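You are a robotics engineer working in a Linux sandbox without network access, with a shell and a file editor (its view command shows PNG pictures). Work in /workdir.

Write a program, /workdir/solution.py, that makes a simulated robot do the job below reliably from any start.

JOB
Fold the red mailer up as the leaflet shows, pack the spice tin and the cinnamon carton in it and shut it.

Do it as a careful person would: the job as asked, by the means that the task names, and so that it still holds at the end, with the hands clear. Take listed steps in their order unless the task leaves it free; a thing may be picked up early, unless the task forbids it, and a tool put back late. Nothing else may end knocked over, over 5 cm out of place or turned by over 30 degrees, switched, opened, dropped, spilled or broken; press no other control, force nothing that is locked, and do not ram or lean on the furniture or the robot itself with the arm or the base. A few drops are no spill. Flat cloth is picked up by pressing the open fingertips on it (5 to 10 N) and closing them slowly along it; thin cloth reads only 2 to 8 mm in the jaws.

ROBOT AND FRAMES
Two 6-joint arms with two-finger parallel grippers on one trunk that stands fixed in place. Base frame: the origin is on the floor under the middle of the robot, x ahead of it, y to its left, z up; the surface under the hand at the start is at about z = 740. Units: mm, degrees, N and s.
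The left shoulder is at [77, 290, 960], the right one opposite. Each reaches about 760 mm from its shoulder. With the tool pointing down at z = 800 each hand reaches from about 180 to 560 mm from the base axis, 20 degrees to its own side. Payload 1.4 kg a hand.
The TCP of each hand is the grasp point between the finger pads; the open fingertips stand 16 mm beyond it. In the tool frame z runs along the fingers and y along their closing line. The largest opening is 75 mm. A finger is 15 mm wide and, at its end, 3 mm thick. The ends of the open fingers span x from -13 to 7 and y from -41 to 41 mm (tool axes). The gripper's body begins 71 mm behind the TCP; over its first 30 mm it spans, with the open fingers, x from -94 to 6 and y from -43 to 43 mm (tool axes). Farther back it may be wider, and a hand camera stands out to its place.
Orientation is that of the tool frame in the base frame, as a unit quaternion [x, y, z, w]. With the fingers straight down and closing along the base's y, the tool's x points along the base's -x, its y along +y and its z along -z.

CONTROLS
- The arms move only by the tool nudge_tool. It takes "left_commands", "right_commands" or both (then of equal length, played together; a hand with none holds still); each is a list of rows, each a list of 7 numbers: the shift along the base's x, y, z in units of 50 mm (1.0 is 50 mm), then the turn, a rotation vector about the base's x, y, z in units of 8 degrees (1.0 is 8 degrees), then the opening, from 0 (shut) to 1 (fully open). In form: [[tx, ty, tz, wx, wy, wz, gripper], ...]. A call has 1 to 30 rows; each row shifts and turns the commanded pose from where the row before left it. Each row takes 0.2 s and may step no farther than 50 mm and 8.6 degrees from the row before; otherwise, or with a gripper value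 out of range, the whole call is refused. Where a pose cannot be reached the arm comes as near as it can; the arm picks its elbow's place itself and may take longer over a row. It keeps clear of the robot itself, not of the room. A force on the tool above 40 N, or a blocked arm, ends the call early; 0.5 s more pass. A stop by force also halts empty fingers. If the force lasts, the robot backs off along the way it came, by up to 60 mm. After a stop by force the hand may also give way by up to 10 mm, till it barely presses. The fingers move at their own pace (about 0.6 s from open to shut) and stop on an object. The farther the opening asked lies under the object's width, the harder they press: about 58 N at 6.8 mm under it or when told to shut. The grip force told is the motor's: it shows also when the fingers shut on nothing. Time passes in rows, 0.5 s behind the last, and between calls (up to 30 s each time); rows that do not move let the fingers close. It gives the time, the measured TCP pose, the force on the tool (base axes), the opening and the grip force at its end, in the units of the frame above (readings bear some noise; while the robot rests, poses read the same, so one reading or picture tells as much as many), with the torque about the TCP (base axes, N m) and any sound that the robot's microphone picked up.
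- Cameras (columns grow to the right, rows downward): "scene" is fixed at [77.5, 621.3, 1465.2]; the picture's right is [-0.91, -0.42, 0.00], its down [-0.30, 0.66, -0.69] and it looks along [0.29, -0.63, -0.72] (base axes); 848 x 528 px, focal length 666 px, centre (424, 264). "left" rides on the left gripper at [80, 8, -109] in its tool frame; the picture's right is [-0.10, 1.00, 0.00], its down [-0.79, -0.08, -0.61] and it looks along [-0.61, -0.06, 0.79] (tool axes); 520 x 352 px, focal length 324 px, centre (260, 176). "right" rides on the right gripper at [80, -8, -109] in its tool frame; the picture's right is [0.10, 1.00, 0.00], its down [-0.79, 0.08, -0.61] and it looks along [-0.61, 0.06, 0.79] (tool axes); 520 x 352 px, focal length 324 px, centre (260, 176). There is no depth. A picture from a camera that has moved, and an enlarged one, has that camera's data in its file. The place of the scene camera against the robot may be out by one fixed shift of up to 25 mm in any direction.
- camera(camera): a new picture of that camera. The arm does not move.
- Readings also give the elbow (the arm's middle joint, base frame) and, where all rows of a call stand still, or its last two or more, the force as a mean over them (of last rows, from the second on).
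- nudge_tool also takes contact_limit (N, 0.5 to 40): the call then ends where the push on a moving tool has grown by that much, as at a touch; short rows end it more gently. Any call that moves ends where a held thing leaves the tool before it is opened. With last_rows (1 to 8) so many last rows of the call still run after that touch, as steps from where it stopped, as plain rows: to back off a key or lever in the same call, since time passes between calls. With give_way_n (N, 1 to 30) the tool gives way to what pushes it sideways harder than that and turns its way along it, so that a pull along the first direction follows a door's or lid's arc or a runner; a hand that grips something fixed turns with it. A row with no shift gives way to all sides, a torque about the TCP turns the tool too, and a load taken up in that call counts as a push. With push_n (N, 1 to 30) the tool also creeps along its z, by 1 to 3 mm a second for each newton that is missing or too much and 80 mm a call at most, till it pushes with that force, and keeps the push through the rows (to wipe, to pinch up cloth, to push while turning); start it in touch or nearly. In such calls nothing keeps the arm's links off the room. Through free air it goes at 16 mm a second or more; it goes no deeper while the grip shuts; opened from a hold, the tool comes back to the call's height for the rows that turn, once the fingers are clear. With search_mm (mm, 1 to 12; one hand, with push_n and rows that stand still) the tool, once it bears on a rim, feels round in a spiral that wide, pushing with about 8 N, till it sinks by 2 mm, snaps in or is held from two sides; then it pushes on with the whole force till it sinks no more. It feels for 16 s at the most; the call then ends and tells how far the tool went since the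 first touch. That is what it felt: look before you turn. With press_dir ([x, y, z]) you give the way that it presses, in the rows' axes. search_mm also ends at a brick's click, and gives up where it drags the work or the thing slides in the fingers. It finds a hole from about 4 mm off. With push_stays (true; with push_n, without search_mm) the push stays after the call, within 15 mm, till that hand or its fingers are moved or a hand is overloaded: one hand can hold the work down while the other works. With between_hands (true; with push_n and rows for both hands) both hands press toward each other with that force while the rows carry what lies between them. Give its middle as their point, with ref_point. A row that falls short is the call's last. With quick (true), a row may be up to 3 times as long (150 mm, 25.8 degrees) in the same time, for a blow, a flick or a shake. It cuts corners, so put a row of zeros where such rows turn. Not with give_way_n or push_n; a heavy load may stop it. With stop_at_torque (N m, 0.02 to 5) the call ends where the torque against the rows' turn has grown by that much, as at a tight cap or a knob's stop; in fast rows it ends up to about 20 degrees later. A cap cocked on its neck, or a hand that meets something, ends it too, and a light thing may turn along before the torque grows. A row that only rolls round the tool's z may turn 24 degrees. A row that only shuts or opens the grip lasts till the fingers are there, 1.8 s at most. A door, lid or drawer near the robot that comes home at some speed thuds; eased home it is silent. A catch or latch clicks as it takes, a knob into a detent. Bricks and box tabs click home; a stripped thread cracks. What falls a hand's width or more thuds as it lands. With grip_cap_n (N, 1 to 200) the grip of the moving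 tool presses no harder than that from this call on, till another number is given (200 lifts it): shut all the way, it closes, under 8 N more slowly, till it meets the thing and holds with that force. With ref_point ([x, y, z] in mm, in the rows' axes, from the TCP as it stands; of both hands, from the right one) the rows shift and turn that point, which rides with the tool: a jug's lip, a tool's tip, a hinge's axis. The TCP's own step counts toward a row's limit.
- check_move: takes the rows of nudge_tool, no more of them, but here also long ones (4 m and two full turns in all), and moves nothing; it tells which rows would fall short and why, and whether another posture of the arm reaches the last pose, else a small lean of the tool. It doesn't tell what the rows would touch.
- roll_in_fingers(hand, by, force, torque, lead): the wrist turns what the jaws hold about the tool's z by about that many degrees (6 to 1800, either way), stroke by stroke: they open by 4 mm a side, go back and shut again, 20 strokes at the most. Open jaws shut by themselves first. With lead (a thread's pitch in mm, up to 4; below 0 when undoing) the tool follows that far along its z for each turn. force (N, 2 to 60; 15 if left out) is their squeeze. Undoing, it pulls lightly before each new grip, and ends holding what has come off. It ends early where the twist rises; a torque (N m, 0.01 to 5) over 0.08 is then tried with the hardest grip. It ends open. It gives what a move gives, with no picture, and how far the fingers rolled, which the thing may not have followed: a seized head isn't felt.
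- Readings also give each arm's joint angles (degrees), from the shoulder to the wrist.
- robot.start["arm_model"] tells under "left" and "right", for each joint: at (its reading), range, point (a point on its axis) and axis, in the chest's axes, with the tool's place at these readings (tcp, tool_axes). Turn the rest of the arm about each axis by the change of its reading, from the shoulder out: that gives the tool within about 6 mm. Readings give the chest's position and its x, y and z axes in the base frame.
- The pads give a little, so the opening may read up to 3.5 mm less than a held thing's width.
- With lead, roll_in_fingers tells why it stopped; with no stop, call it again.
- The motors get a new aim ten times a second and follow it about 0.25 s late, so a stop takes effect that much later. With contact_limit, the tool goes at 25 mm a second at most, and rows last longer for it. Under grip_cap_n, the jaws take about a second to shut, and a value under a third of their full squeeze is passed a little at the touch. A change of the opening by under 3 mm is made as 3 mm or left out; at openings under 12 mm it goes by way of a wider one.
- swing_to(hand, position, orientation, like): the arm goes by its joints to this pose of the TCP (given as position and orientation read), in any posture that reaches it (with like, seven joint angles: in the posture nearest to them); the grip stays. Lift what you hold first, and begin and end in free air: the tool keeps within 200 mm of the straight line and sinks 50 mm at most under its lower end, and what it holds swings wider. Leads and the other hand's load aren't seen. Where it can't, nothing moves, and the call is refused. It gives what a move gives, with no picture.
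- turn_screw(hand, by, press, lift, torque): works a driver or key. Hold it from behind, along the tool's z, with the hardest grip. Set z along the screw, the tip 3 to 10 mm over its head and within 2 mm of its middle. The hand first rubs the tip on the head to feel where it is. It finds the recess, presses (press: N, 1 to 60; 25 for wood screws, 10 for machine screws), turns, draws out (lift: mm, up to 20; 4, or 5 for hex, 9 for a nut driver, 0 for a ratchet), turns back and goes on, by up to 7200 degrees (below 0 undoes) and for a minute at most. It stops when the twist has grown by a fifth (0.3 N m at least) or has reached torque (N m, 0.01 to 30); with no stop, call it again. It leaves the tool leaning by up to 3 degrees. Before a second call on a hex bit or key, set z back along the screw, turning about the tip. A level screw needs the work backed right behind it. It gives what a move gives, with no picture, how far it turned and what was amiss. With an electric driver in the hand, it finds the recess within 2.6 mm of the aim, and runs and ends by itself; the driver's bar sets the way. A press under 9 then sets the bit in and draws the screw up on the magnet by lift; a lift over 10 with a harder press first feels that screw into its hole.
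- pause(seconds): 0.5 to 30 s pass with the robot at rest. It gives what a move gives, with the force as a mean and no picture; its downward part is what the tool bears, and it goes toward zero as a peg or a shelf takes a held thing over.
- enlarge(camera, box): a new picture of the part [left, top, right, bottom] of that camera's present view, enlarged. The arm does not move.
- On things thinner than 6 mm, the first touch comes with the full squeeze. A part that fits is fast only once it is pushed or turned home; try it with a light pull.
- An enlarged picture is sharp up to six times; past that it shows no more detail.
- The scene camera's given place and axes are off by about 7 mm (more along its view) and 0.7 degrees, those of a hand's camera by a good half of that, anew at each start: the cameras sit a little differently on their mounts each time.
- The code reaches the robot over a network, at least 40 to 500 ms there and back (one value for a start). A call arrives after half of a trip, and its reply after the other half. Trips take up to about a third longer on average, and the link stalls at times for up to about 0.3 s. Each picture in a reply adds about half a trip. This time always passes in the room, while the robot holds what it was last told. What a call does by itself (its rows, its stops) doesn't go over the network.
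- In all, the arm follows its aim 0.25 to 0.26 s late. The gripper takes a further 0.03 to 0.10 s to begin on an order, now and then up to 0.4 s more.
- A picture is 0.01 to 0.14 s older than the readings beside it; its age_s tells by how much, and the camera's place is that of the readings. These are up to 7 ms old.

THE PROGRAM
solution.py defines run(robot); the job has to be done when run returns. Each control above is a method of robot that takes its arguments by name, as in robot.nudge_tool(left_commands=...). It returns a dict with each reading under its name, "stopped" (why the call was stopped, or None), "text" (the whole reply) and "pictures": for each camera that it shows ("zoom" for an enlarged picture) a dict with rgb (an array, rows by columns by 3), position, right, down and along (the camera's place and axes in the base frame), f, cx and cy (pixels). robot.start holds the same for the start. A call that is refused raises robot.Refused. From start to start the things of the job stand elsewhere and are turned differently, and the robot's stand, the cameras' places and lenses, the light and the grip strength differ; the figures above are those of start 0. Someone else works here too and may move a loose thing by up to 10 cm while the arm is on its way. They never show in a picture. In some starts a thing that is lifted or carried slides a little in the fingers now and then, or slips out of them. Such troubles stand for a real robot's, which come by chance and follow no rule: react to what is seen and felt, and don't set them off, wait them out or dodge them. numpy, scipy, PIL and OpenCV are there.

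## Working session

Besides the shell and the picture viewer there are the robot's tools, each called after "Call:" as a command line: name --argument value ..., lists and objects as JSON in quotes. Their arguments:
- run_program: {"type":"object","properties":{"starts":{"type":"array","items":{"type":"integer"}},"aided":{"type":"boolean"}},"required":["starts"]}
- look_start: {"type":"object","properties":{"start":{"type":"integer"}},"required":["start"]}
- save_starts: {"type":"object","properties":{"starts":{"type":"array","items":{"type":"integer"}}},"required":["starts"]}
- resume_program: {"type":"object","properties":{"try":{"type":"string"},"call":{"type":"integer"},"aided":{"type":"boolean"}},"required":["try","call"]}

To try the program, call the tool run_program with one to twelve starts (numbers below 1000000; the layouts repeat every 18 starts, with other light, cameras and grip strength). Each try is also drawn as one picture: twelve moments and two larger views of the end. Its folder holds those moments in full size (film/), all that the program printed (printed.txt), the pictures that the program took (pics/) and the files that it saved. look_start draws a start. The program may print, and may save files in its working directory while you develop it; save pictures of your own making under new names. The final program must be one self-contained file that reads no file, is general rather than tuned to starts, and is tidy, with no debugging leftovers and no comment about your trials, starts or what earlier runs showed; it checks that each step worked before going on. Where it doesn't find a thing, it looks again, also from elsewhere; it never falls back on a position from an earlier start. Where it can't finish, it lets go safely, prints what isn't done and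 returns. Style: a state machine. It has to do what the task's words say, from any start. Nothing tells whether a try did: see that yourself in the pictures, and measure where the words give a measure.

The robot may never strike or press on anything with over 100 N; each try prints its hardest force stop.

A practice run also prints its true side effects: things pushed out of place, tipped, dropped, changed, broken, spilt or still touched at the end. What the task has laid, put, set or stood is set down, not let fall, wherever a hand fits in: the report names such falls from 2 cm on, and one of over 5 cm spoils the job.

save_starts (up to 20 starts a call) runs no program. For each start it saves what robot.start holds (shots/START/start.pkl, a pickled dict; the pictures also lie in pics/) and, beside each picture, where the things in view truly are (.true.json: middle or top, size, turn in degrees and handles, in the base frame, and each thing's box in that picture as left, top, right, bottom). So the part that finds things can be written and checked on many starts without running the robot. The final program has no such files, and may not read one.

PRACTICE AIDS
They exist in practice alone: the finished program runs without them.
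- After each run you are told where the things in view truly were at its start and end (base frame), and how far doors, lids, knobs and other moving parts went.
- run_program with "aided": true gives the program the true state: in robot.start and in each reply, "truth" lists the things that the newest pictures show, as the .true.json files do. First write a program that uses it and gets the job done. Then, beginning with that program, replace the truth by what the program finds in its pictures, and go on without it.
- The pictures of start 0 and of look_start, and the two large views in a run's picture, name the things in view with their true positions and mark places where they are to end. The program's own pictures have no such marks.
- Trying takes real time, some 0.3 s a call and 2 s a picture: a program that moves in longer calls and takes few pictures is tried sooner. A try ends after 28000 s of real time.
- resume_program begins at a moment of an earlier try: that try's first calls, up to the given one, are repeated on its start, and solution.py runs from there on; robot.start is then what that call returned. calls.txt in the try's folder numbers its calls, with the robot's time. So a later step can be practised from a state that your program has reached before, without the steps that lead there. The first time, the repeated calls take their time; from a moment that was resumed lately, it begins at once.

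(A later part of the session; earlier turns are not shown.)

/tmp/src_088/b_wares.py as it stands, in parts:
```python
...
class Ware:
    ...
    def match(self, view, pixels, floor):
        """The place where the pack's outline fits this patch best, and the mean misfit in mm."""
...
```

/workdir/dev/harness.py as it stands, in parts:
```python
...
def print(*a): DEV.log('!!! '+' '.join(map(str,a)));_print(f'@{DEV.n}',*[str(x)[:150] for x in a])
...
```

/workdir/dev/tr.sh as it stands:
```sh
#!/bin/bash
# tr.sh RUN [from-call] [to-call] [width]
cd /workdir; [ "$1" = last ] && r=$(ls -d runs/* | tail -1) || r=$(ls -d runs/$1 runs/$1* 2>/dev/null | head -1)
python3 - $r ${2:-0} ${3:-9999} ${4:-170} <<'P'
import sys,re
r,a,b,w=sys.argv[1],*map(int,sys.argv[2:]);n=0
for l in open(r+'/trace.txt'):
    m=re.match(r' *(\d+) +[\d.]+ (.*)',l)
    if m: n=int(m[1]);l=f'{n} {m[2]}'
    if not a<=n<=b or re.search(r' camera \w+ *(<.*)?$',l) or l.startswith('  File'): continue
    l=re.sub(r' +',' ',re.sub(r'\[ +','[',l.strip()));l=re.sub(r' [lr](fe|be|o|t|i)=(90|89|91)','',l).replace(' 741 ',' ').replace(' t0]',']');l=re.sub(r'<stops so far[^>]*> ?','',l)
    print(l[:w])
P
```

```bash
cd /workdir; dev/tr.sh 089_start107 76 84 200; dev/tr.sh 089_start107 172 245 200 | grep -v '^trued'
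```

```text
fit r140 [404.2 1.5 -1.8] b=33 rw=21
fit l113 [403.4 0.5 -1.6] b=33 rw=21
--- centre @77
--- bend_back @77
78 swing_lid l:[-8 70 -1] lag[0 -3 6] F[-1 0 13] w0 r:[165 -175 30] lag[1 0 -2] F[-10 1 3] w0 [389 8 0]
79 swing_lid l:[-3 71 1] lag[-4 -4 4] F[-1 0 8] w0 r:[0 -54 96] lag[14 -4 5] F[2 0 0] w0 [395 11 4] BW=126 LLW=-3 lid=5 RLW=25
80 pause [395 11 4]
81 leave_lid l:[-1 69 3] lag[0 0 0] F[0 0 -2] w0 r:[140 -184 86] lag[0 0 0] F[1 0 1] w0 <stopped:stopped in row 16 (left hand): the arm was blocked (hand on something outsi> <stopped in row 16 (lef:th
!!! Could not bend the back wall upright: a move ended early: stopped in row 16 (left hand): the arm was blocked (hand on something outside); the commanded pose is now the measured one
--- bend_back @81
82 let_go l:[3 67 7] lag[-4 2 -4] F[0 -1 -1] w14 [394 11 4]
83 let_go l:[-41 112 137] lag[6 -3 3] F[-1 0 -2] w14 [394 11 4]
84 let_go r:[140 -184 86] lag[0 0 0] F[1 0 0] w14 [394 11 4]
172 hold_front r:[-63 -62 23] lag[3 4 3] F[-2 -2 19] w2 [365 9 742 2]
173 release_front l:[-58 54 104] lag[2 0 2] F[0 1 -2] w40 [365 9 742 2]
174 fold_ears l:[-31 75 31] lag[7 3 0] F[2 2 -4] w0 [365 9 2] LFE=131
175 fold_ears l:[-42 64 31] lag[8 3 0] F[0 1 0] w0 [365 9 2] LFE=160
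176 pause [365 9 2]
177 fold_ears l:[-10 183 48] lag[0 2 2] F[-1 -1 -1] w0 [365 9 2] LFE=93
178 fold_ears l:[54 65 43] lag[-10 1 -11] F[-2 2 3] w0 [365 9 2] BW=78 LBE=23
179 pause [365 9 2]
180 fold_ears l:[9 184 53] lag[1 1 -3] F[-3 -3 2] w0 [365 9 2]
181 fold_ears l:[-1 215 158] lag[1 0 2] F[5 -1 0] w0 [365 9 2]
fit l103 [379.7 1.6 -0.1] f=86 b=77 lfe=84 lbe=88 rfe=88 rbe=93 rw=3
--- left_wall @182
183 prop_back l:[101 83 33] lag[3 2 2] F[5 2 -3] w0 [366 9 2]
184 prop_back l:[6 211 123] lag[2 0 1] F[4 0 0] w0 [364 10 3] BW=86
185 prop_back l:[-1 216 158] lag[1 -1 2] F[6 -1 1] w0 [364 10 3]
fit l105 [378. 1.9 0.8] f=86 b=86 lfe=84 lbe=88 rfe=88 rbe=93 rw=3
187 lift_flap l:[-27 243 12] lag[5 1 0] F[-1 0 2] w0 r:[-59 -63 30] lag[1 3 3] F[3 2 0] w2 [364 8 757 3 t9] ROW=9
188 lift_flap l:[-25 204 11] lag[3 -1 1] F[0 3 1] w0 [364 7 757 3 t9] LOW=2
189 lift_flap r:[-61 -60 22] lag[3 5 3] F[-4 -5 20] w2 [365 6 2] BW=73 LBE=24 LIW=9 LOW=10 LWT=10 ROW=1
190 lift_flap l:[-26 110 85] lag[4 4 -3] F[1 2 0] w58 [365 6 2] BW=50 LBE=89 LIW=8 LOW=89
191 roll_wall l:[-28 83 73] lag[6 0 2] F[-3 5 5] w58 [365 6 2] BW=51 LBE=94 LFE=99 LIW=20 LOW=91 LWT=24
192 roll_wall l:[-23 77 63] lag[1 -2 -8] F[-4 9 9] w58 [366 6 2] LBE=92 LFE=105 LIW=75 LWT=4
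193 roll_wall l:[-24 78 61] lag[2 -1 -22] F[-9 13 25] w48 [366 6 2] BW=53 LFE=93 LIW=88 LWT=1
194 roll_wall l:[-18 80 68] lag[-4 5 -40] F[-8 8 30] w32 [368 4 1] LFE=114 LWT=4
195 roll_wall l:[-3 86 70] lag[-19 9 -46] F[-10 6 29] w0 [373 1 -1] BW=55 LBE=98 LFE=151 LIW=58 LOW=94 LWT=23
196 roll_wall l:[0 85 79] lag[0 0 0] F[1 0 4] w0 <stopped:stopped in row 3 (left hand): the force on the tool passed its limit at 43 > <stopped in row 3 (left:the force on the tool passed its limit at
!!! Could not lock the left wall: a move ended early: stopped in row 3 (left hand): the force on the tool passed its limit at 43 N (the readings are from after the stop); the commanded pose is now the
--- left_wall @196
197 let_go l:[0 85 76] lag[-1 0 2] F[0 0 3] w14 [375 1 742 -1] BW=57 LBE=92 LFE=93 LIW=66 LOW=90
198 let_go l:[-37 91 221] lag[4 -1 10] F[-1 2 -3] w14 [375 1 742 -1] BW=62 LIW=48 LOW=49 LWT=10
199 let_go r:[-54 -59 25] lag[0 0 0] F[1 1 2] w16 [386 2 744 0 t2] FW=66
200 let_go r:[-64 -95 173] lag[4 2 3] F[0 1 -2] w16 [377 -6 1] FW=59 LOW=46
201 overview l:[-45 141 210] lag[7 0 9] F[-3 2 -1] w75 r:[-44 -138 217] lag[2 -1 2] F[2 2 0] w75 [377 -6 1] LBE=64
fit r190 [395.3 -15.6 -1.3] f=62 b=63 lfe=84 lbe=65 lo=66 lt=3 rfe=81 rbe=93 rw=3
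fit l129 [394.9 -14.6 -1.2] f=62 b=63 lfe=79 lbe=65 lo=66 lt=4 rfe=81 rbe=82 rw=3
fit s234 [394.9 -14.3 -1.2] f=62 b=63 lbe=65 lo=66 lt=4 rfe=66 rbe=81 rw=3
205 take_lookouts l:[0 214 158] lag[0 1 2] F[4 -1 0] w0 r:[-5 -216 157] lag[5 1 3] F[3 2 0] w0 [377 -6 1]
fit r169 [392.1 -13.6 -1.2] f=62 b=63 lbe=65 lo=65 lt=4 rfe=61 rbe=81 rw=3
fit l75 [392. -13.3 -1.2] f=62 b=63 lbe=65 lo=65 lt=5 rfe=61 rbe=81 rw=3
--- left_wall @207
208 hold_front r:[-69 -59 23] lag[-2 1 0] F[-2 -1 2] w2 [380 -6 743 1 t1] BW=64
209 hold_front r:[-57 -59 25] lag[-4 1 1] F[-4 -1 5] w2 [382 -5 742 1] FW=84
210 hold_front r:[-57 -61 25] lag[-4 3 1] F[2 0 2] w2 [377 4 742 1]
211 hold_front r:[-58 -62 23] lag[-3 4 3] F[-1 -2 20] w2 [377 4 1]
212 prop_back l:[100 84 30] lag[4 1 5] F[6 2 -4] w0 [377 4 1]
213 prop_back l:[9 210 121] lag[-1 0 3] F[5 0 -2] w0 [375 6 2] BW=85 LBE=59 LOW=13
214 prop_back l:[1 215 157] lag[-1 0 3] F[4 -2 1] w0 [375 6 2]
fit l0 [385. 0. 0.] f=86 b=84 lbe=65 lo=65 lt=5 rfe=61 rbe=81 rw=3
fit l0 [399. -10. 6.] f=86 b=84 lbe=65 lo=65 lt=5 rfe=61 rbe=81 rw=3
!!! Could not lock the left wall: the mailer is not where it should be
--- left_wall @215
216 let_go l:[1 216 156] lag[0 0 1] F[1 0 0] w14 [375 6 2]
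217 let_go l:[2 220 238] lag[-1 0 9] F[1 -1 -2] w14 <left hand out of reach:row 5 (row 5: joint 4 at its e..short by 6.0 mm and 0.0 degrees)> [375 6 2] lid=-0
218 let_go r:[-57 -61 24] lag[-1 -1 -1] F[-2 -1 2] w16 [386 8 743 4 t1] FW=66 RFE=92
219 let_go r:[-63 -97 174] lag[0 1 0] F[-4 -2 -3] w16 [385 1 742 6] BW=80 FW=59
220 overview l:[-46 140 215] lag[-1 0 4] F[4 0 0] w75 r:[-46 -140 218] lag[-1 0 1] F[-3 -2 -1] w75 [385 1 742 6] LBE=56 LOW=15
fit r174 [401.7 -9.1 3.9] f=63 b=79 lbe=65 lo=48 lt=4 rfe=63 rbe=81 rw=3
fit l124 [401.6 -8.5 3.9] f=63 b=79 lfe=87 lbe=64 lo=47 lt=4 rfe=63 rbe=81 rw=3
fit s207 [402. -8.1 4.1] f=63 b=79 lfe=88 lbe=64 lo=47 lt=5 rfe=62 rbe=81 rw=4
224 take_lookouts l:[0 215 158] lag[0 0 2] F[0 0 0] w0 r:[1 -215 159] lag[-1 0 1] F[2 1 2] w0 [385 1 742 6]
fit r140 [398.6 -7.1 4.3] f=62 b=79 lfe=88 lbe=64 lo=47 lt=5 rfe=62 rbe=81 rw=4
fit l84 [399.1 -6.8 4.2] f=62 b=79 lfe=88 lbe=64 lo=46 lt=6 li=2 rfe=62 rbe=81 rw=4
--- left_wall @226
227 hold_front r:[-69 -58 25] lag[-1 0 -2] F[-1 0 1] w2 [386 1 742 7 t1] FW=61
228 hold_front r:[-57 -59 27] lag[-4 0 -1] F[-4 -2 4] w2 [389 3 6] FW=84
229 hold_front r:[-50 -60 27] lag[-11 2 -2] F[5 2 1] w2 [384 6 742 2] FW=82
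230 hold_front r:[-52 -61 25] lag[-9 3 1] F[1 0 17] w2 [384 6 2]
231 prop_back l:[102 84 31] lag[2 1 4] F[-1 0 0] w0 [384 6 2]
232 prop_back l:[9 210 121] lag[-1 0 3] F[7 0 -1] w0 [382 7 3] BW=85 LBE=54 LOW=12
233 prop_back l:[0 215 159] lag[0 0 1] F[-2 2 0] w0 [382 7 3]
fit l63 [392.4 -1.1 -0.2] f=86 b=83 lfe=87 lbe=64 lo=45 lt=6 li=2 rfe=62 rbe=81 rw=4
235 wall_stands l:[-50 126 148] lag[0 -1 2] F[3 -1 0] w75 [382 7 3]
fit l87 [400.5 -1.7 0.7] f=86 b=84 lfe=87 lbe=64 lo=24 lt=25 li=2 rfe=62 rbe=81 rw=4
237 lift_flap l:[-24 242 11] lag[2 2 1] F[-2 -1 3] w0 r:[-67 -63 33] lag[-10 3 0] F[3 2 0] w2 [381 6 757 3 t9] ROW=9
238 lift_flap l:[-23 202 10] lag[1 1 2] F[0 1 3] w0 [381 6 757 3 t9]
239 lift_flap r:[-72 -58 25] lag[-5 3 1] F[-1 -3 20] w2 [379 7 2] ROW=1
240 lift_flap l:[-25 109 90] lag[3 4 -8] F[-3 4 5] w58 [379 7 2] BW=65 LBE=78 LIW=54 LOW=66 LWT=14
241 roll_wall l:[-9 79 96] lag[-13 4 -20] F[-1 6 11] w58 [379 7 2] LBE=98 LFE=127 LIW=50 LOW=93 LWT=19
242 roll_wall l:[-7 65 86] lag[-15 10 -32] F[-7 8 18] w58 [379 7 2] LBE=108 LFE=152 LIW=48 LOW=95 LWT=47
243 roll_wall l:[10 63 78] lag[-32 14 -39] F[-6 6 19] w46 [384 4 0] LBE=109 LIW=44
244 roll_wall l:[15 68 72] lag[-37 17 -44] F[-6 4 21] w29 [384 4 0]
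245 roll_wall l:[16 82 71] lag[-38 13 -47] F[-4 3 20] w0 [384 4 0] LIW=46
```

```bash
cd /workdir; dev/tr.sh 089_start93 188 200 200; dev/tr.sh 089_start93 12 50 170 | grep -v settle
```

```text
188 hold_front l:[-58 58 25] lag[-3 0 1] F[1 0 22] w2 [398 9 742 2 t1]
189 release_front r:[-62 -56 107] lag[0 0 -1] F[3 2 -1] w40 [398 9 743 2 t1]
190 lift_flap l:[-58 62 33] lag[-3 1 0] F[1 -2 1] w2 r:[-23 -244 14] lag[1 0 -2] F[0 -2 2] w0 [397 11 759 2 t10]
191 lift_flap r:[-23 -205 14] lag[1 2 -2] F[-1 -1 4] w0 [397 12 759 2 t10]
192 lift_flap l:[-60 60 25] lag[-1 -2 1] F[0 4 20] w2 [397 13 742 3] RIW=7 ROW=13 RWT=8
193 lift_flap r:[-26 -112 84] lag[4 -1 -1] F[1 -1 -1] w58 [397 13 742 3 t1] RBE=90 RIW=6 ROW=90
194 roll_wall r:[-25 -84 73] lag[3 1 3] F[-2 -3 2] w58 [397 13 742 3 t1] RIW=13 RWT=36
195 roll_wall r:[-24 -82 49] lag[2 6 6] F[1 -1 -1] w58 [397 13 742 3] RIW=11 RWT=85
196 roll_wall r:[-22 -80 39] lag[0 2 1] F[-3 -3 4] w46 [397 13 742 3] RIW=23 RWT=98
197 roll_wall r:[-21 -85 31] lag[-1 0 -3] F[-3 -3 2] w30 [397 13 742 3] RIW=52
198 roll_wall r:[-20 -95 31] lag[-2 0 -7] F[0 3 5] w12 [397 13 742 3] RFE=90 RIW=104 RWT=71
199 roll_wall r:[-20 -95 31] lag[0 0 0] F[3 2 1] w9 <stopped:stopped in row 3 (left hand): the force on the tool passed its limit at 40 > <stopped in row 3 (left:the force on the tool passed its limit
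!!! Could not lock the right wall: a move ended early: stopped in row 3 (left hand): the force on the tool passed its limit at 40 N (the readings are from after the stop); the commanded pose is now th
--- right_wall @199
200 let_go r:[-21 -95 30] lag[1 0 1] F[1 0 0] w23 [398 13 742 3] RIW=102 RWT=77
sight cinna left None mis inf
sight cinna right [505.2 -258. 165. ] mis 1.9 err [-1.8 -9. ]
sight cinna scene [502.2 -252.4 165.2] mis 1.8 err [-4.8 -3.4]
15 close_look r:[68 -292 101] lag[3 1 0] F[-2 0 1] w75 [373 64 -2]
sight cinna right [506. -256.1 164.3] mis 1.2 err [-1. -7.1]
17 close_look r:[76 -292 101] lag[0 0 0] F[-6 -1 -1] w75 [373 64 -2]
sight cinna right [506.4 -258.6 163.8] mis 1.2 err [-0.6 -9.6]
19 take r:[147 -311 11] lag[0 -1 0] F[-6 0 1] w75 [373 64 -2]
20 take r:[151 -311 11] lag[-3 -1 0] F[-1 1 1] w43 [373 64 -2] carton[507 -247 750 165 0]
21 take r:[146 -311 29] lag[2 -1 4] F[1 0 -1] w43 [373 64 -2] carton[501 -248 767 165 1]
22 clear_way r:[148 -392 23] lag[3 -1 4] F[3 1 -1] w43 [373 64 -2] carton[500 -329 762 165 1]
23 set_down r:[146 -392 10] lag[5 -1 1] F[-2 1 6] w43 [373 64 -2] carton[498 -329 750 165 0]
24 set_down r:[134 -389 77] lag[1 0 2] F[-3 -1 -1] w63 [373 64 -2]
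25 close_look r:[72 -377 99] lag[1 2 2] F[6 0 1] w75 [373 64 -2]
sight cinna right [497.8 -337.2 164.5] mis 1.0 err [-0.2 -8.2]
27 clear_way r:[-9 -333 173] lag[0 0 1] F[0 0 -2] w75 [373 64 -2]
28 overview l:[-59 268 218] lag[0 -1 1] F[-2 -1 -2] w75 r:[-27 -393 217] lag[1 1 2] F[-1 2 -2] w75 [373 64 -2]
sight spice left [558.7 275.4 54.5] mis 1.8 err [2.7 -5.6]
sight spice right None mis inf
sight spice scene None mis inf
32 close_look l:[133 163 100] lag[1 -1 1] F[-8 1 -1] w75 [373 64 -2]
sight spice left [562.2 276.1 54.5] mis 1.1 err [6.2 -4.9]
34 clear_way l:[-37 211 173] lag[1 -1 1] F[6 0 1] w75 [373 64 -2]
--- lay_blank @34
--- prise_wing @34
35 hover l:[-10 131 149] lag[0 -1 1] F[0 1 1] w75 r:[-10 -131 150] lag[0 1 0] F[-3 -3 -1] w75 [373 64 -2]
36 prise l:[194 111 65] lag[0 0 -1] F[-1 1 1] w75 [373 64 -2]
fit l54 [376.1 59.3 -2.7]
38 prise l:[193 111 17] lag[1 1 -3] F[3 -1 2] w75 [373 64 -2]
46 prise l:[192 110 1] lag[3 0 2] F[-2 1 18] w67 [374 65 742 -2]
47 prise l:[192 106 13] lag[2 -1 2] F[-1 2 18] w61 [374 65 742 -2] LLW=25
48 prise l:[193 116 12] lag[1 -4 -2] F[7 -2 6] w75 [374 65 742 -2] LLW=7
49 prise l:[192 113 1] lag[2 -3 3] F[-4 3 17] w61 [375 66 742 -2]
50 prise l:[192 110 11] lag[2 -4 3] F[-2 2 18] w58 [375 66 742 -2] LLW=27
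```

```bash
cd /workdir; dev/tr.sh 089_start107 98 171 170 | grep -v -E '^trued|settle|prise'; python3 - <<'E'
import cv2,numpy as np,glob
r='/workdir/runs/089_start107/'
fs=sorted(glob.glob(r+'fit_1[6-9]*_*.jpg'));print(fs)
a=[cv2.resize(cv2.imread(f),None,fx=1.6,fy=1.6,interpolation=cv2.INTER_CUBIC) for f in fs if any(k in f for k in('182','186'))]
cv2.imwrite('/tmp/v.png',np.hstack(a))
E
```

```text
98 leave_lid l:[-11 186 4] lag[3 -2 1] F[-5 2 23] w75 r:[87 -187 51] lag[-2 2 -1] F[-5 2 2] w0 [393 11 742 4] BW=85 LBE=-8 RBE=-5
99 leave_lid l:[-7 184 67] lag[-1 1 -1] F[-1 0 -2] w75 r:[60 -210 129] lag[0 0 1] F[0 0 -3] w0 [393 11 742 4]
100 take_lookouts l:[-1 216 160] lag[1 -1 0] F[-4 1 -1] w0 r:[-1 -214 159] lag[1 -1 1] F[6 2 1] w0 [393 11 742 4]
fit l106 [407.2 1.8 1.7] b=83 l=4 rbe=-4 rw=24
fit r131 [408.2 3.8 1.8] b=85 rbe=-4 rw=19
--- crease_back @102
103 swing_lid l:[-12 186 4] lag[4 -2 2] F[-4 1 22] w74 r:[107 -176 116] lag[0 1 -1] F[-7 1 1] w0 [393 11 742 4]
104 swing_lid l:[-11 187 4] lag[3 -2 1] F[-7 0 19] w74 r:[-20 -54 62] lag[15 -4 2] F[-4 0 5] w0 [393 11 742 4] BW=140 lid=11 RBE=-7
105 crease_back l:[-10 188 4] lag[2 -3 2] F[-6 0 21] w74 r:[20 -71 21] lag[-9 -1 7] F[6 2 18] w0 [393 11 4] BW=146 LBE=-20 lid=2 RBE=-20
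106 pause [393 11 4] LBE=-23
107 crease_back l:[-12 186 4] lag[4 -2 2] F[-2 3 22] w74 r:[26 -72 29] lag[-7 0 5] F[1 2 3] w0 [393 11 4] BW=142 LBE=-19 RBE=-18
108 leave_lid l:[-12 186 4] lag[4 -2 2] F[-3 2 21] w74 r:[85 -186 51] lag[0 1 -1] F[-4 2 2] w0 [393 11 742 4] BW=86 LBE=-10 RBE=-6
109 leave_lid l:[-7 184 66] lag[-1 0 -1] F[0 0 -4] w75 r:[59 -212 130] lag[1 2 0] F[-1 1 -1] w0 [393 11 742 4]
110 take_lookouts l:[-1 214 160] lag[1 1 0] F[-4 1 0] w0 r:[-1 -216 160] lag[1 1 0] F[6 1 1] w0 [393 11 742 4]
fit l107 [406.9 1.6 1.5] b=83 l=5 lbe=-9 rw=24
fit r132 [408. 3.5 1.7] b=86 lbe=-9 rbe=-3 rw=24
--- lean_back @112
113 take_wing l:[-23 187 4] lag[3 -3 2] F[-2 1 14] w75 r:[42 -151 171] lag[4 1 -1] F[-3 -1 -2] w75 [393 11 742 4]
114 take_wing r:[58 -108 129] lag[2 1 1] F[-1 -1 0] w2 [393 11 742 4] RLW=20
115 lean_back r:[92 -109 117] lag[0 1 1] F[6 0 -1] w75 [393 11 742 4] BW=76 RLW=3
116 leave_wing r:[27 -188 151] lag[0 0 1] F[5 0 0] w75 [393 11 742 4]
117 lean_back l:[-21 184 66] lag[1 1 0] F[0 1 -2] w75 [393 11 742 4]
118 take_lookouts l:[-3 216 158] lag[3 -1 2] F[-3 1 -1] w0 r:[-1 -216 160] lag[1 1 0] F[-5 -2 -2] w0 [393 11 742 4]
fit r123 [408.8 3.9 1.6] b=76 lbe=-9 rbe=-3 rw=3
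fit l116 [408.3 2.9 1.6] b=76 lbe=-9 rbe=-2 rw=3
--- raise_front @120
121 scoop_front r:[-19 -59 1] lag[4 4 5] F[0 -2 22] w0 [393 11 4]
fit l81 [411.4 1.3 1.4] b=76 lbe=-9 rbe=-2 rw=3
fit l80 [411.3 1.3 1.4] f=4 b=76 lbe=-9 rbe=-2 rw=3
fit l81 [411.8 1.4 1.4] f=10 b=76 lbe=-9 rbe=-2 rw=3
153 scoop_front l:[-10 60 81] lag[-14 -2 -11] F[-5 1 1] w75 r:[-26 -55 -1] lag[8 1 7] F[5 -4 22] w0 [398 13 1] FW=105
154 scoop_front l:[-9 60 81] lag[-14 -2 -11] F[-5 1 1] w75 r:[-26 -55 -1] lag[8 1 7] F[6 -3 22] w0 [398 13 1]
155 scoop_front l:[-70 58 26] lag[2 0 1] F[-3 2 1] w66 r:[-21 -54 0] lag[3 1 5] F[-1 -2 20] w0 [398 13 1] FW=57
156 scoop_front r:[-21 -51 95] lag[3 -2 0] F[0 0 -3] w0 [398 13 1]
157 raise_front l:[-67 59 20] lag[0 -1 5] F[1 1 1] w2 [393 12 742 4] FW=70
158 raise_front l:[-50 56 21] lag[-3 2 4] F[-3 1 2] w2 r:[-2 -216 160] lag[2 1 0] F[-6 -1 -2] w0 [395 8 742 3] FW=103
159 pause [395 8 3]
160 raise_front l:[-62 61 21] lag[1 -3 5] F[1 0 14] w2 [365 9 742 2] FW=86
fit r92 [381.3 2.3 0.1] f=86 b=76 lbe=-9 rbe=-2 rw=3
--- right_ears @161
162 fold_ears r:[-30 -76 31] lag[6 -2 0] F[3 0 -2] w0 [365 9 742 2] RFE=132
163 fold_ears r:[-43 -64 30] lag[9 -2 1] F[3 -1 -3] w0 [365 9 2] RFE=161
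164 pause [365 9 2]
165 fold_ears r:[-12 -187 51] lag[2 2 -1] F[-2 1 1] w0 [365 9 2] RFE=94
166 fold_ears r:[51 -66 39] lag[-7 0 -7] F[-3 -4 3] w0 [365 9 2] BW=62 RBE=139
167 pause [365 9 2]
168 fold_ears r:[11 -186 51] lag[-1 1 -1] F[-3 2 3] w0 [365 9 2] RBE=81
169 fold_ears r:[0 -216 160] lag[0 1 0] F[5 2 1] w0 [365 9 2]
fit r148 [380.7 3.9 0.4] f=86 b=63 lbe=-9 rfe=88 rbe=93 rw=3
--- left_ears @170
171 hold_front r:[-62 -60 25] lag[1 2 1] F[-1 -1 1] w2 [365 9 2]
['/workdir/runs/089_start107/fit_161_right.jpg', '/workdir/runs/089_start107/fit_170_right.jpg', '/workdir/runs/089_start107/fit_182_left.jpg', '/workdir/runs/089_start107/fit_186_left.jpg']
```

View /tmp/v.png

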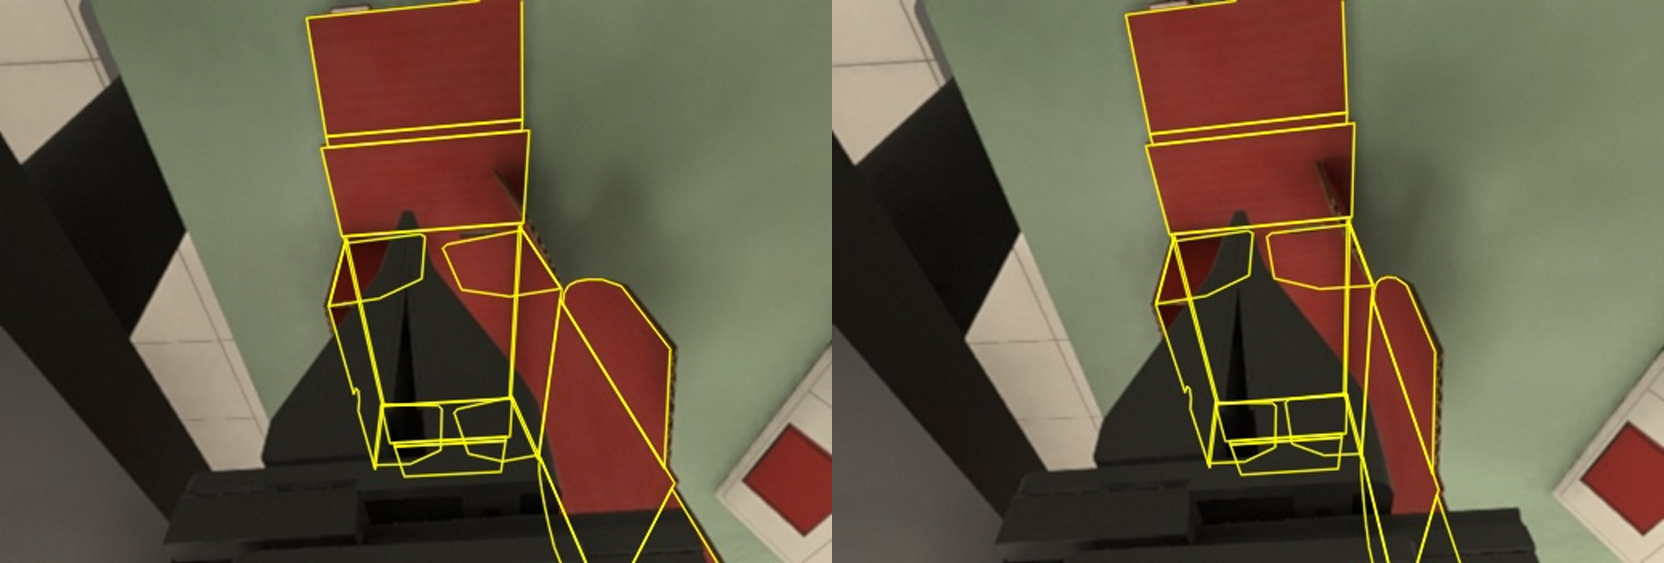

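```bash
cd /workdir; cat src/b_vision.py
```

```text
# ---------------------------------------------------------------- pictures

class View:
    """A picture with the pose of its camera, sorted into red card, bright background and dark robot."""

    def __init__(self, camera, picture):
        self.camera = camera
        self.rgb = np.asarray(picture["rgb"], np.float32)
        self.f, self.centre = picture["f"], vec(picture["cx"], picture["cy"])
        self.told = pose(picture["position"], frame(picture["along"], np.asarray(picture["right"], float)))
        self.pose = self.told
        self.smooth = cv2.GaussianBlur(self.rgb, (0, 0), 0.8)
        red = redness(self.smooth)
        bright = self.smooth[..., 1] > 0.45 * np.percentile(self.smooth[..., 1], 92)
        self.card = (red > 0.25).astype(np.float32) - ((red < 0.18) & bright)

    def pixel(self, points):
        local = (points - self.pose[:3, 3]) @ self.pose[:3, :3]
        return self.centre + self.f * local[..., :2] / np.maximum(local[..., 2:], 20)

    def on_level(self, pixels, z):
        rays = np.column_stack([(pixels - self.centre) / self.f, np.ones(len(pixels))]) @ self.pose[:3, :3].T
        return self.pose[:3, 3] + rays * (z - self.pose[2, 3]) / np.minimum(rays[:, 2:], -1e-3)

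    def pixel_rates(self, points, normals):
        """How fast each point's pixel moves along its normal under a twist of the point (shift, turn)."""
        local = (points - self.pose[:3, 3]) @ self.pose[:3, :3]
        depth = local[:, 2:]
        rate = self.f / depth * np.column_stack([normals, -(normals * local[:, :2] / depth).sum(1)])
        rate = rate @ self.pose[:3, :3].T
        return np.hstack([rate, np.cross(points, rate)])

    def silhouette(self, slabs, scale=1):
        mask = np.zeros((self.rgb.shape[0] * scale, self.rgb.shape[1] * scale), np.uint8)
        for solid in slabs:
            corners = np.clip(self.pixel(solid) * scale - 0.5, -9000, 9000)
            cv2.fillConvexPoly(mask, cv2.convexHull(np.round(corners.reshape(-1, 2) * 16).astype(np.int32)), 1, shift=4)
        return mask

    def covers(self, slabs, points):
        """Which points the slabs would hide or back, also beyond the picture's border."""
        wide = copy.copy(self)
        wide.f = self.f / 3
        return sample(wide.silhouette(slabs), wide.pixel(points[None]))[0] > 0


def redness(rgb):
    return (rgb[..., 0] - rgb[..., 1]) / (rgb[..., 0] + rgb[..., 1] + 10)


def sample(image, pixels):
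    pixels = (pixels - 0.5).astype(np.float32)
    return cv2.remap(image, pixels[..., 0], pixels[..., 1], cv2.INTER_LINEAR)


def folded_slabs(box, angles):
    return [apply(box @ T, SLABS[name]) for name, T in panel_poses(angles).items()]


def rim_samples(spacing=5.0):
    """Points along the panels' rims, in pairs on both faces, with the rim's direction and the panel's number."""
    rows = []
    for number, (_, _, _, outline) in enumerate(PANELS.values()):
        for a, b in zip(outline, np.roll(outline, -1, 0)):
            count = int(np.linalg.norm(b - a) / spacing)
            rows += [(*(a + (b - a) * (i + 0.5) / count), z, *unit(b - a), 0, number)
                     for i in range(count) for z in (0, CARD)]
    rows = np.array(rows)
    return rows[:, :3], rows[:, 3:6], rows[:, 6].astype(int)


def carried_by(name):
    return {name} | carried_by(PANELS[name][0]) if name else set()


RIM, RIM_DIRECTION, RIM_PANEL = rim_samples()
RIM_SENSE = np.sign([cv2.contourArea(np.float32(panel[3]), True) for panel in PANELS.values()])
RIM_TURNS_WITH = np.array([[crease in carried_by(name) for crease in CREASES] for name in PANELS])[RIM_PANEL]


def outline_points(view, box, angles):
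    """The rim points that lie on the mailer's silhouette: their numbers, places, pixels and outward normals."""
    poses = (box @ np.array([*map(panel_poses(angles).get, PANELS)]))[RIM_PANEL]
    points = np.einsum("nij,nj->ni", poses[:, :3, :3], RIM) + poses[:, :3, 3]
    pixels = view.pixel(points)
    along = view.pixel(points + np.einsum("nij,nj->ni", poses[:, :3, :3], RIM_DIRECTION)) - pixels
    normals = along[:, ::-1] * (1, -1) / (np.linalg.norm(along, axis=1)[:, None] + 1e-9)
    probes = pixels[:, None] + normals[:, None] * vec(-4, -2.5, -0.9, 0.9, 2.5, 4)[:, None]
    covered = sample(view.silhouette(folded_slabs(box, angles), 2), 2 * probes) > 0
    outward = covered[:, 1:3].all(1) & ~covered[:, 3:].any(1)
    inward = covered[:, 3:5].all(1) & ~covered[:, :3].any(1)
    normals[inward] *= -1
    outermost = ((pixels - pixels[np.arange(len(pixels)) ^ 1]) * normals).sum(1) >= 0
    in_picture = ((pixels > 5) & (pixels < vec(*view.rgb.shape[1::-1]) - 5)).all(1)
    numbers = np.flatnonzero((outward | inward) & outermost & in_picture)
    return numbers, points[numbers], pixels[numbers], normals[numbers]


def card_edges(view, pixels, normals, reach):
    """How far along each normal, within its reach, red card gives way to the background; NaN where it doesn't."""
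    steps = np.arange(-np.ceil(reach.max()) - 3, np.ceil(reach.max()) + 3.1, 0.5)
    colours = sample(view.rgb, pixels[:, None] + steps[:, None] * normals[:, None])
    green, red = colours[..., 1], redness(colours)
    valid = (red[:, :-12] > 0.22) & (red[:, 12:] < 0.1) & (green[:, 12:] > 1.5 * green[:, :-12] + 15)
    offset = steps[6:-6] / reach[:, None]
    strength = (green[:, 7:-5] - green[:, 5:-7]) * np.exp(-offset ** 2) * (valid & (abs(offset) <= 1))
    rows, window = np.arange(len(pixels))[:, None], strength.argmax(1)[:, None] + np.arange(2, 11)
    weight = np.maximum(green[rows, window + 1] - green[rows, window - 1], 0) ** 2 + 1e-6
    return np.where(strength.max(1) > 2, (weight * steps[window]).sum(1) / weight.sum(1), np.nan)


def fingertip_pixel(view, expected):
    """The apex of the dark fingertip near the expected pixel, or None."""
    corner = np.round(expected - (24, 22)).astype(int)
    patch = cv2.resize(view.rgb[corner[1]:corner[1] + 44, corner[0]:corner[0] + 48, 0], None, fx=4, fy=4)
    dark, light = np.percentile(patch[-24:], 3), np.percentile(patch[:100], 25)
    count, labels = cv2.connectedComponents((patch < (dark + light) / 2).astype(np.uint8))
    if light < 1.6 * dark + 10 or count < 2:
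        return None
    ys, xs = np.nonzero(labels == np.bincount(labels[-1], minlength=count)[1:].argmax() + 1)
    top = ys < ys.min() + 12
    if ys.min() == 0 or not 170 < top.sum() < 380:
        return None
    return corner + (vec(xs[top].mean(), ys[top].mean()) + 0.5) / 4


# ---------------------------------------------------------------- what the robot believes

def turn_twists(points, axes):
    axes = np.radians(axes)
    return np.hstack([np.cross(points, axes), axes])


def frame_twists(T):
    axes = T[:3, :3].T
    return np.vstack([np.hstack([axes, 0 * axes]), turn_twists(T[:3, 3], axes)])


class Belief:
    """One Kalman filter for the joints' offsets, the cameras' mounts, the mailer's pose and its crease angles."""

    JOINTS = {"left": slice(0, 6), "right": slice(6, 12)}
    MOUNT = {"left": slice(12, 18), "right": slice(18, 24), "scene": slice(24, 30)}
    JITTER, BOX, ANGLES = slice(30, 36), slice(36, 42), slice(42, 58)
    APEX = vec(3.4, 39.0, 15.2)

    def __init__(self, told_mounts):
        self.told_mount = told_mounts
        self.state = np.zeros(58)
        self.cov = np.diag(np.r_[[0.5, 0.8, 1, 1.3, 1.4, 2.2] * 2, [3, 3, 3, 0.3, 0.3, 0.3] * 2,
                                 [13, 13, 13, 0.6, 0.6, 0.6], [0.1] * 28] ** 2)

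    def reset(self, where, values, spread):
        where = np.atleast_1d(np.arange(len(self.state))[where])
        self.state[where] = values
        self.cov[where], self.cov[:, where] = 0, 0
        self.cov[where, where] = np.square(spread)

    @property
    def place(self):
        """The mailer's x, y and heading."""
        return self.state[self.BOX][[0, 1, 5]]

    @property
    def box(self):
        x, y, z, roll, pitch, heading = self.state[self.BOX]
        return pose((x, y, TABLE + z), rot(Z, heading) @ rot((roll, pitch, 0), 1.0))

    @property
    def angles(self):
        return dict(zip(CREASES, self.state[self.ANGLES]))

    def expect_place(self, place, shift, turn, tilt=0.1):
        self.reset(self.BOX, (*place[:2], 0, 0, 0, place[2]), (shift, shift, 0.1 + tilt, tilt, tilt, turn))

    def expect_angle(self, name, angle, spread):
        self.reset(self.ANGLES.start + CREASES.index(name), angle, spread)

    def true_tool(self, hand, read):
        """Where the tool truly is when the motors read this pose."""
        _, points, axes, _ = arm_posture(hand, read)
        weight = (axes * np.cross(apply(read, (-40, 0, -110)) - points, -Z)).sum(1)
        sag = vec(0, 0.0009, 0.0018, 0.009, 0, 0) * weight + vec(0, 0, 0, 0, 0.35, 0.3) * np.tanh(weight / 11)
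        for point, axis, offset in reversed(list(zip(points, axes, self.state[self.JOINTS[hand]] + sag))):
            read = about(point, axis, offset) @ read
        return read

    def reading_for(self, hand, wanted):
        read = wanted
        for _ in range(2):
            read = wanted @ inv(self.true_tool(hand, read)) @ read
        return read

    def aim_view(self, view):
        """Sets the view's camera pose, and gives the twist of the picture's content for each part of the state."""
        twists = np.zeros((len(self.state), 6))
        view.pose = view.told
        if view.camera in HANDS:
            read = view.told @ inv(self.told_mount[view.camera])
            view.pose = self.true_tool(view.camera, read) @ self.told_mount[view.camera]
            twists[self.JOINTS[view.camera]] = -turn_twists(*arm_posture(view.camera, read)[1:3])
        view.pose = view.pose @ twist(self.state[self.MOUNT[view.camera]]) @ twist(self.state[self.JITTER])
        twists[self.MOUNT[view.camera]] = twists[self.JITTER] = -frame_twists(view.pose)
        return twists

    def sight_fingertips(self, view):
        """The open fingertips show how a hand's camera sits on its mount."""
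        mount = self.MOUNT[view.camera]
        for side in (1, -1):
            tip = np.tile(self.APEX * (1, side, 1), (2, 1))
            view.pose = self.told_mount[view.camera] @ twist(self.state[mount])
            expected = view.pixel(tip[0])
            seen = fingertip_pixel(view, expected)
            if seen is None:
                continue
            rates = np.zeros((2, len(self.state)))
            rates[:, mount] = -view.pixel_rates(tip, np.eye(2)) @ frame_twists(view.pose).T
            spread = rates @ self.cov @ rates.T + 0.6 ** 2 * np.eye(2)
            if (seen - expected) @ np.linalg.solve(spread, seen - expected) < 16:
                gain = self.cov @ rates.T @ np.linalg.inv(spread)
                self.state = self.state + gain @ (seen - expected)
                self.cov = self.cov - gain @ rates @ self.cov

    def fit(self, view, guess=None):
        """Fits the mailer's silhouette to the picture. Gives how many of its edge points agree; a poor fit is dropped."""
        jitter = 0.1 if view.camera == "scene" else 1.0
        self.reset(self.JITTER, 0, jitter * vec(0.9, 0.9, 0.9, 0.2, 0.2, 0.2))
        prior, prior_weight, cov = self.state.copy(), np.linalg.inv(self.cov), self.cov
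        if guess is not None:
            self.state[self.BOX][[0, 1, 5]] = guess
        for limit in (30, 24, 18, 11, 7, 4, 3, 3):
            twists, box, poses = self.aim_view(view), self.box, panel_poses(self.angles)
            twists[self.BOX] = frame_twists(box)
            twists[self.BOX][:3, :3] = np.eye(3)
            creases = [(box @ poses[name], name) for name in CREASES]
            twists[self.ANGLES] = turn_twists([apply(T, PANELS[name][1]) for T, name in creases],
                                              [T[:3, :3] @ CREASE_AXIS[name] for T, name in creases])
            numbers, points, pixels, normals = outline_points(view, box, self.angles)
            if len(numbers) < 12:
                self.state = prior
                return 0
            rates = view.pixel_rates(points, normals) @ twists.T
            rates[:, self.ANGLES] *= RIM_TURNS_WITH[numbers]
            reach = np.clip(3 * np.sqrt(((rates @ self.cov) * rates).sum(1)), 3, limit)
            miss = card_edges(view, pixels, normals, reach)
            found = ~np.isnan(miss)
            rates, miss, scale = rates[found], miss[found], reach[found] / 4
            step = np.zeros(len(prior))
            for _ in range(4):
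                weight = 0.4 / (scale ** 2 + (miss - rates @ step) ** 2)
                cov = np.linalg.inv(prior_weight + rates.T @ (rates * weight[:, None]))
                step = cov @ (rates.T @ (weight * miss) - prior_weight @ (self.state - prior))
            self.state = self.state + step
        in_sight = (sample(view.card, pixels[:, None] + normals[:, None] * vec(-4, 4)[:, None]) != 0).all(1)
        close = int((abs(miss) < 1.5).sum())
        if close > max(0.55 * in_sight.sum(), 12):
            self.cov = cov
        else:
            self.state, close = prior, 0
        self.aim_view(view)
        return close

    def agreement(self, views, angles):
        """Red pixels less background pixels that the mailer would cover if it were folded by these angles."""
        return sum(float((view.card * view.silhouette(folded_slabs(self.box, angles))).sum()) for view in views)

    def scan_angle(self, views, name, candidates):
        """Takes the crease's angle that explains the pictures best."""
        scores = np.array([self.agreement(views, {**self.angles, name: angle}) for angle in candidates])
        near_best = np.asarray(candidates)[scores > scores.max() - 40]
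        self.expect_angle(name, near_best[abs(near_best - self.angles[name]).argmin()], 3 + np.ptp(near_best) / 3)

    def search_place(self, views, middle, shift, turn):
        """The place, within this shift and turn of the middle, where the mailer as folded explains the pictures best."""
        poses = np.array([*map(panel_poses(self.angles).get, PANELS)])[RIM_PANEL[::10]]
        outward = np.cross(RIM_DIRECTION[::10], Z) * RIM_SENSE[RIM_PANEL[::10], None]
        inner, outer = (np.einsum("nij,nj->ni", poses[:, :3, :3], RIM[::10] + margin * outward) + poses[:, :3, 3]
                        for margin in (-7, 9))
        maps = [cv2.GaussianBlur(view.card, (0, 0), 1.5) for view in views]
        for view in views:
            self.aim_view(view)
        for step, step_turn in ((14, 6), (4, 2)):
            offsets = np.arange(-shift, shift + 1, step)
            spots = np.array([(middle[0] + a, middle[1] + b, TABLE) for a in offsets for b in offsets])
            best = (-np.inf, middle)
            for heading in middle[2] + np.arange(-turn, turn + 1, step_turn):
                box, score = pose((*middle[:2], TABLE), rot(Z, heading)), 0
                for view, image in zip(views, maps):
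                    free = ~view.covers(folded_slabs(box, self.angles), apply(box, outer))
                    for points, sign in ((inner, 1), (outer[free], -1)):
                        seen = sign * sample(image, view.pixel(spots[:, None] + points @ box[:3, :3].T))
                        score = score + np.minimum(seen, 0.3 * seen).sum(1)
                best = max(best, (score.max(), (*spots[score.argmax(), :2], heading)))
            middle, shift, turn = best[1], 16, 6
        return vec(*middle)
```

```bash
cd /workdir; cat > dev/ea.py <<'E'
import sys,re,glob
for r in sys.argv[1:]:
    st={};out=[];state='';mx={}
    for l in open(r+'/trace.txt'):
        m=re.match(r'--- (\w+)',l)
        if m:
            if state.endswith('_ears'):
                k=state[0].upper();out.append(f"{k}: bw0={bw0} F {mx.get(k+'FE')}>{st.get(k+'FE')} B {mx.get(k+'BE')}>{st.get(k+'BE')} bw={st.get('BW')}")
            state=m[1];mx={};bw0=st.get('BW');continue
        if l.startswith('    '): continue
        for k,v in re.findall(r'\b([A-Z]{2,3})=(-?\d+)',l): st[k]=int(v);mx[k]=max(mx.get(k,-99),int(v))
    print(r[5:].replace('_start',':'),' | '.join(out))
E
python3 dev/ea.py runs/08[6-9]_start*
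```

```text
086:55 
087:72 
087:73 R: bw0=76 F 157>91 B 156>90 bw=73 | L: bw0=73 F 155>90 B 153>89 bw=66
087:74 R: bw0=74 F 155>90 B 145>84 bw=63 | L: bw0=63 F 159>93 B 152>88 bw=65
087:75 R: bw0=76 F 158>92 B 145>84 bw=67 | L: bw0=67 F 164>96 B None>-12 bw=66 | L: bw0=66 F 163>97 B 145>86 bw=66
087:77 
087:78 R: bw0=75 F 148>85 B 143>83 bw=62 | L: bw0=62 F 159>92 B 147>85 bw=63
087:79 
087:83 R: bw0=75 F 158>92 B 148>86 bw=62 | L: bw0=62 F 154>89 B 142>82 bw=63
087:84 R: bw0=74 F 161>93 B 145>84 bw=61 | L: bw0=61 F 157>91 B 147>85 bw=63
087:86 R: bw0=74 F 154>89 B 150>87 bw=64 | L: bw0=64 F 161>94 B 142>82 bw=64
087:87 R: bw0=76 F 156>90 B 157>91 bw=72 | L: bw0=72 F 155>90 B 144>83 bw=66
087:89 
088:72 R: bw0=75 F 159>93 B 146>84 bw=65 | L: bw0=65 F 162>94 B 145>84 bw=65
088:76 R: bw0=75 F 161>94 B 145>84 bw=67 | L: bw0=67 F 161>94 B 143>82 bw=65
088:77 R: bw0=76 F 154>89 B 147>85 bw=63 | L: bw0=63 F 163>95 B 145>84 bw=63
088:79 R: bw0=76 F 158>92 B 155>90 bw=71 | L: bw0=71 F 158>92 B 140>81 bw=65
088:80 R: bw0=75 F 159>92 B 146>84 bw=63 | L: bw0=63 F 157>91 B 146>84 bw=66
088:81 R: bw0=78 F 157>91 B 161>94 bw=73 | L: bw0=73 F 156>92 B 150>87 bw=66
088:82 R: bw0=76 F 160>94 B 143>83 bw=65 | L: bw0=65 F 156>91 B None>-12 bw=64
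088:85 R: bw0=76 F 156>91 B 145>84 bw=63 | L: bw0=63 F 162>95 B 140>81 bw=63
088:88 R: bw0=75 F 158>92 B 148>86 bw=67 | L: bw0=67 F 159>93 B 142>83 bw=66
088:89 
089:101 R: bw0=76 F 161>93 B 145>83 bw=64 | L: bw0=64 F 162>94 B 139>80 bw=64
089:103 R: bw0=74 F 148>86 B 146>85 bw=63 | L: bw0=63 F 163>95 B None>-6 bw=63
089:104 R: bw0=74 F 155>90 B 149>87 bw=66 | L: bw0=66 F 158>92 B 145>84 bw=64
089:107 R: bw0=76 F 161>94 B 139>81 bw=62 | L: bw0=62 F 160>93 B 23>23 bw=78
089:90 R: bw0=76 F 155>90 B 148>86 bw=65 | L: bw0=65 F 160>93 B None>-11 bw=65
089:91 R: bw0=76 F 157>91 B 152>88 bw=71 | L: bw0=71 F 158>92 B 150>86 bw=65
089:92 R: bw0=75 F 155>90 B 146>84 bw=63 | L: bw0=63 F 159>92 B 150>87 bw=65
089:93 R: bw0=76 F 157>91 B 144>83 bw=66 | L: bw0=66 F 161>93 B None>-12 bw=65
089:94 R: bw0=75 F 159>93 B 150>87 bw=67 | L: bw0=67 F 157>92 B 141>81 bw=65
089:95 R: bw0=76 F 154>90 B 150>87 bw=63 | L: bw0=63 F 158>92 B 143>83 bw=64
089:96 R: bw0=75 F 156>91 B 155>90 bw=71 | L: bw0=71 F 156>91 B 143>83 bw=65
089:99 R: bw0=76 F 157>91 B 152>88 bw=65 | L: bw0=65 F 152>88 B 150>87 bw=64
```

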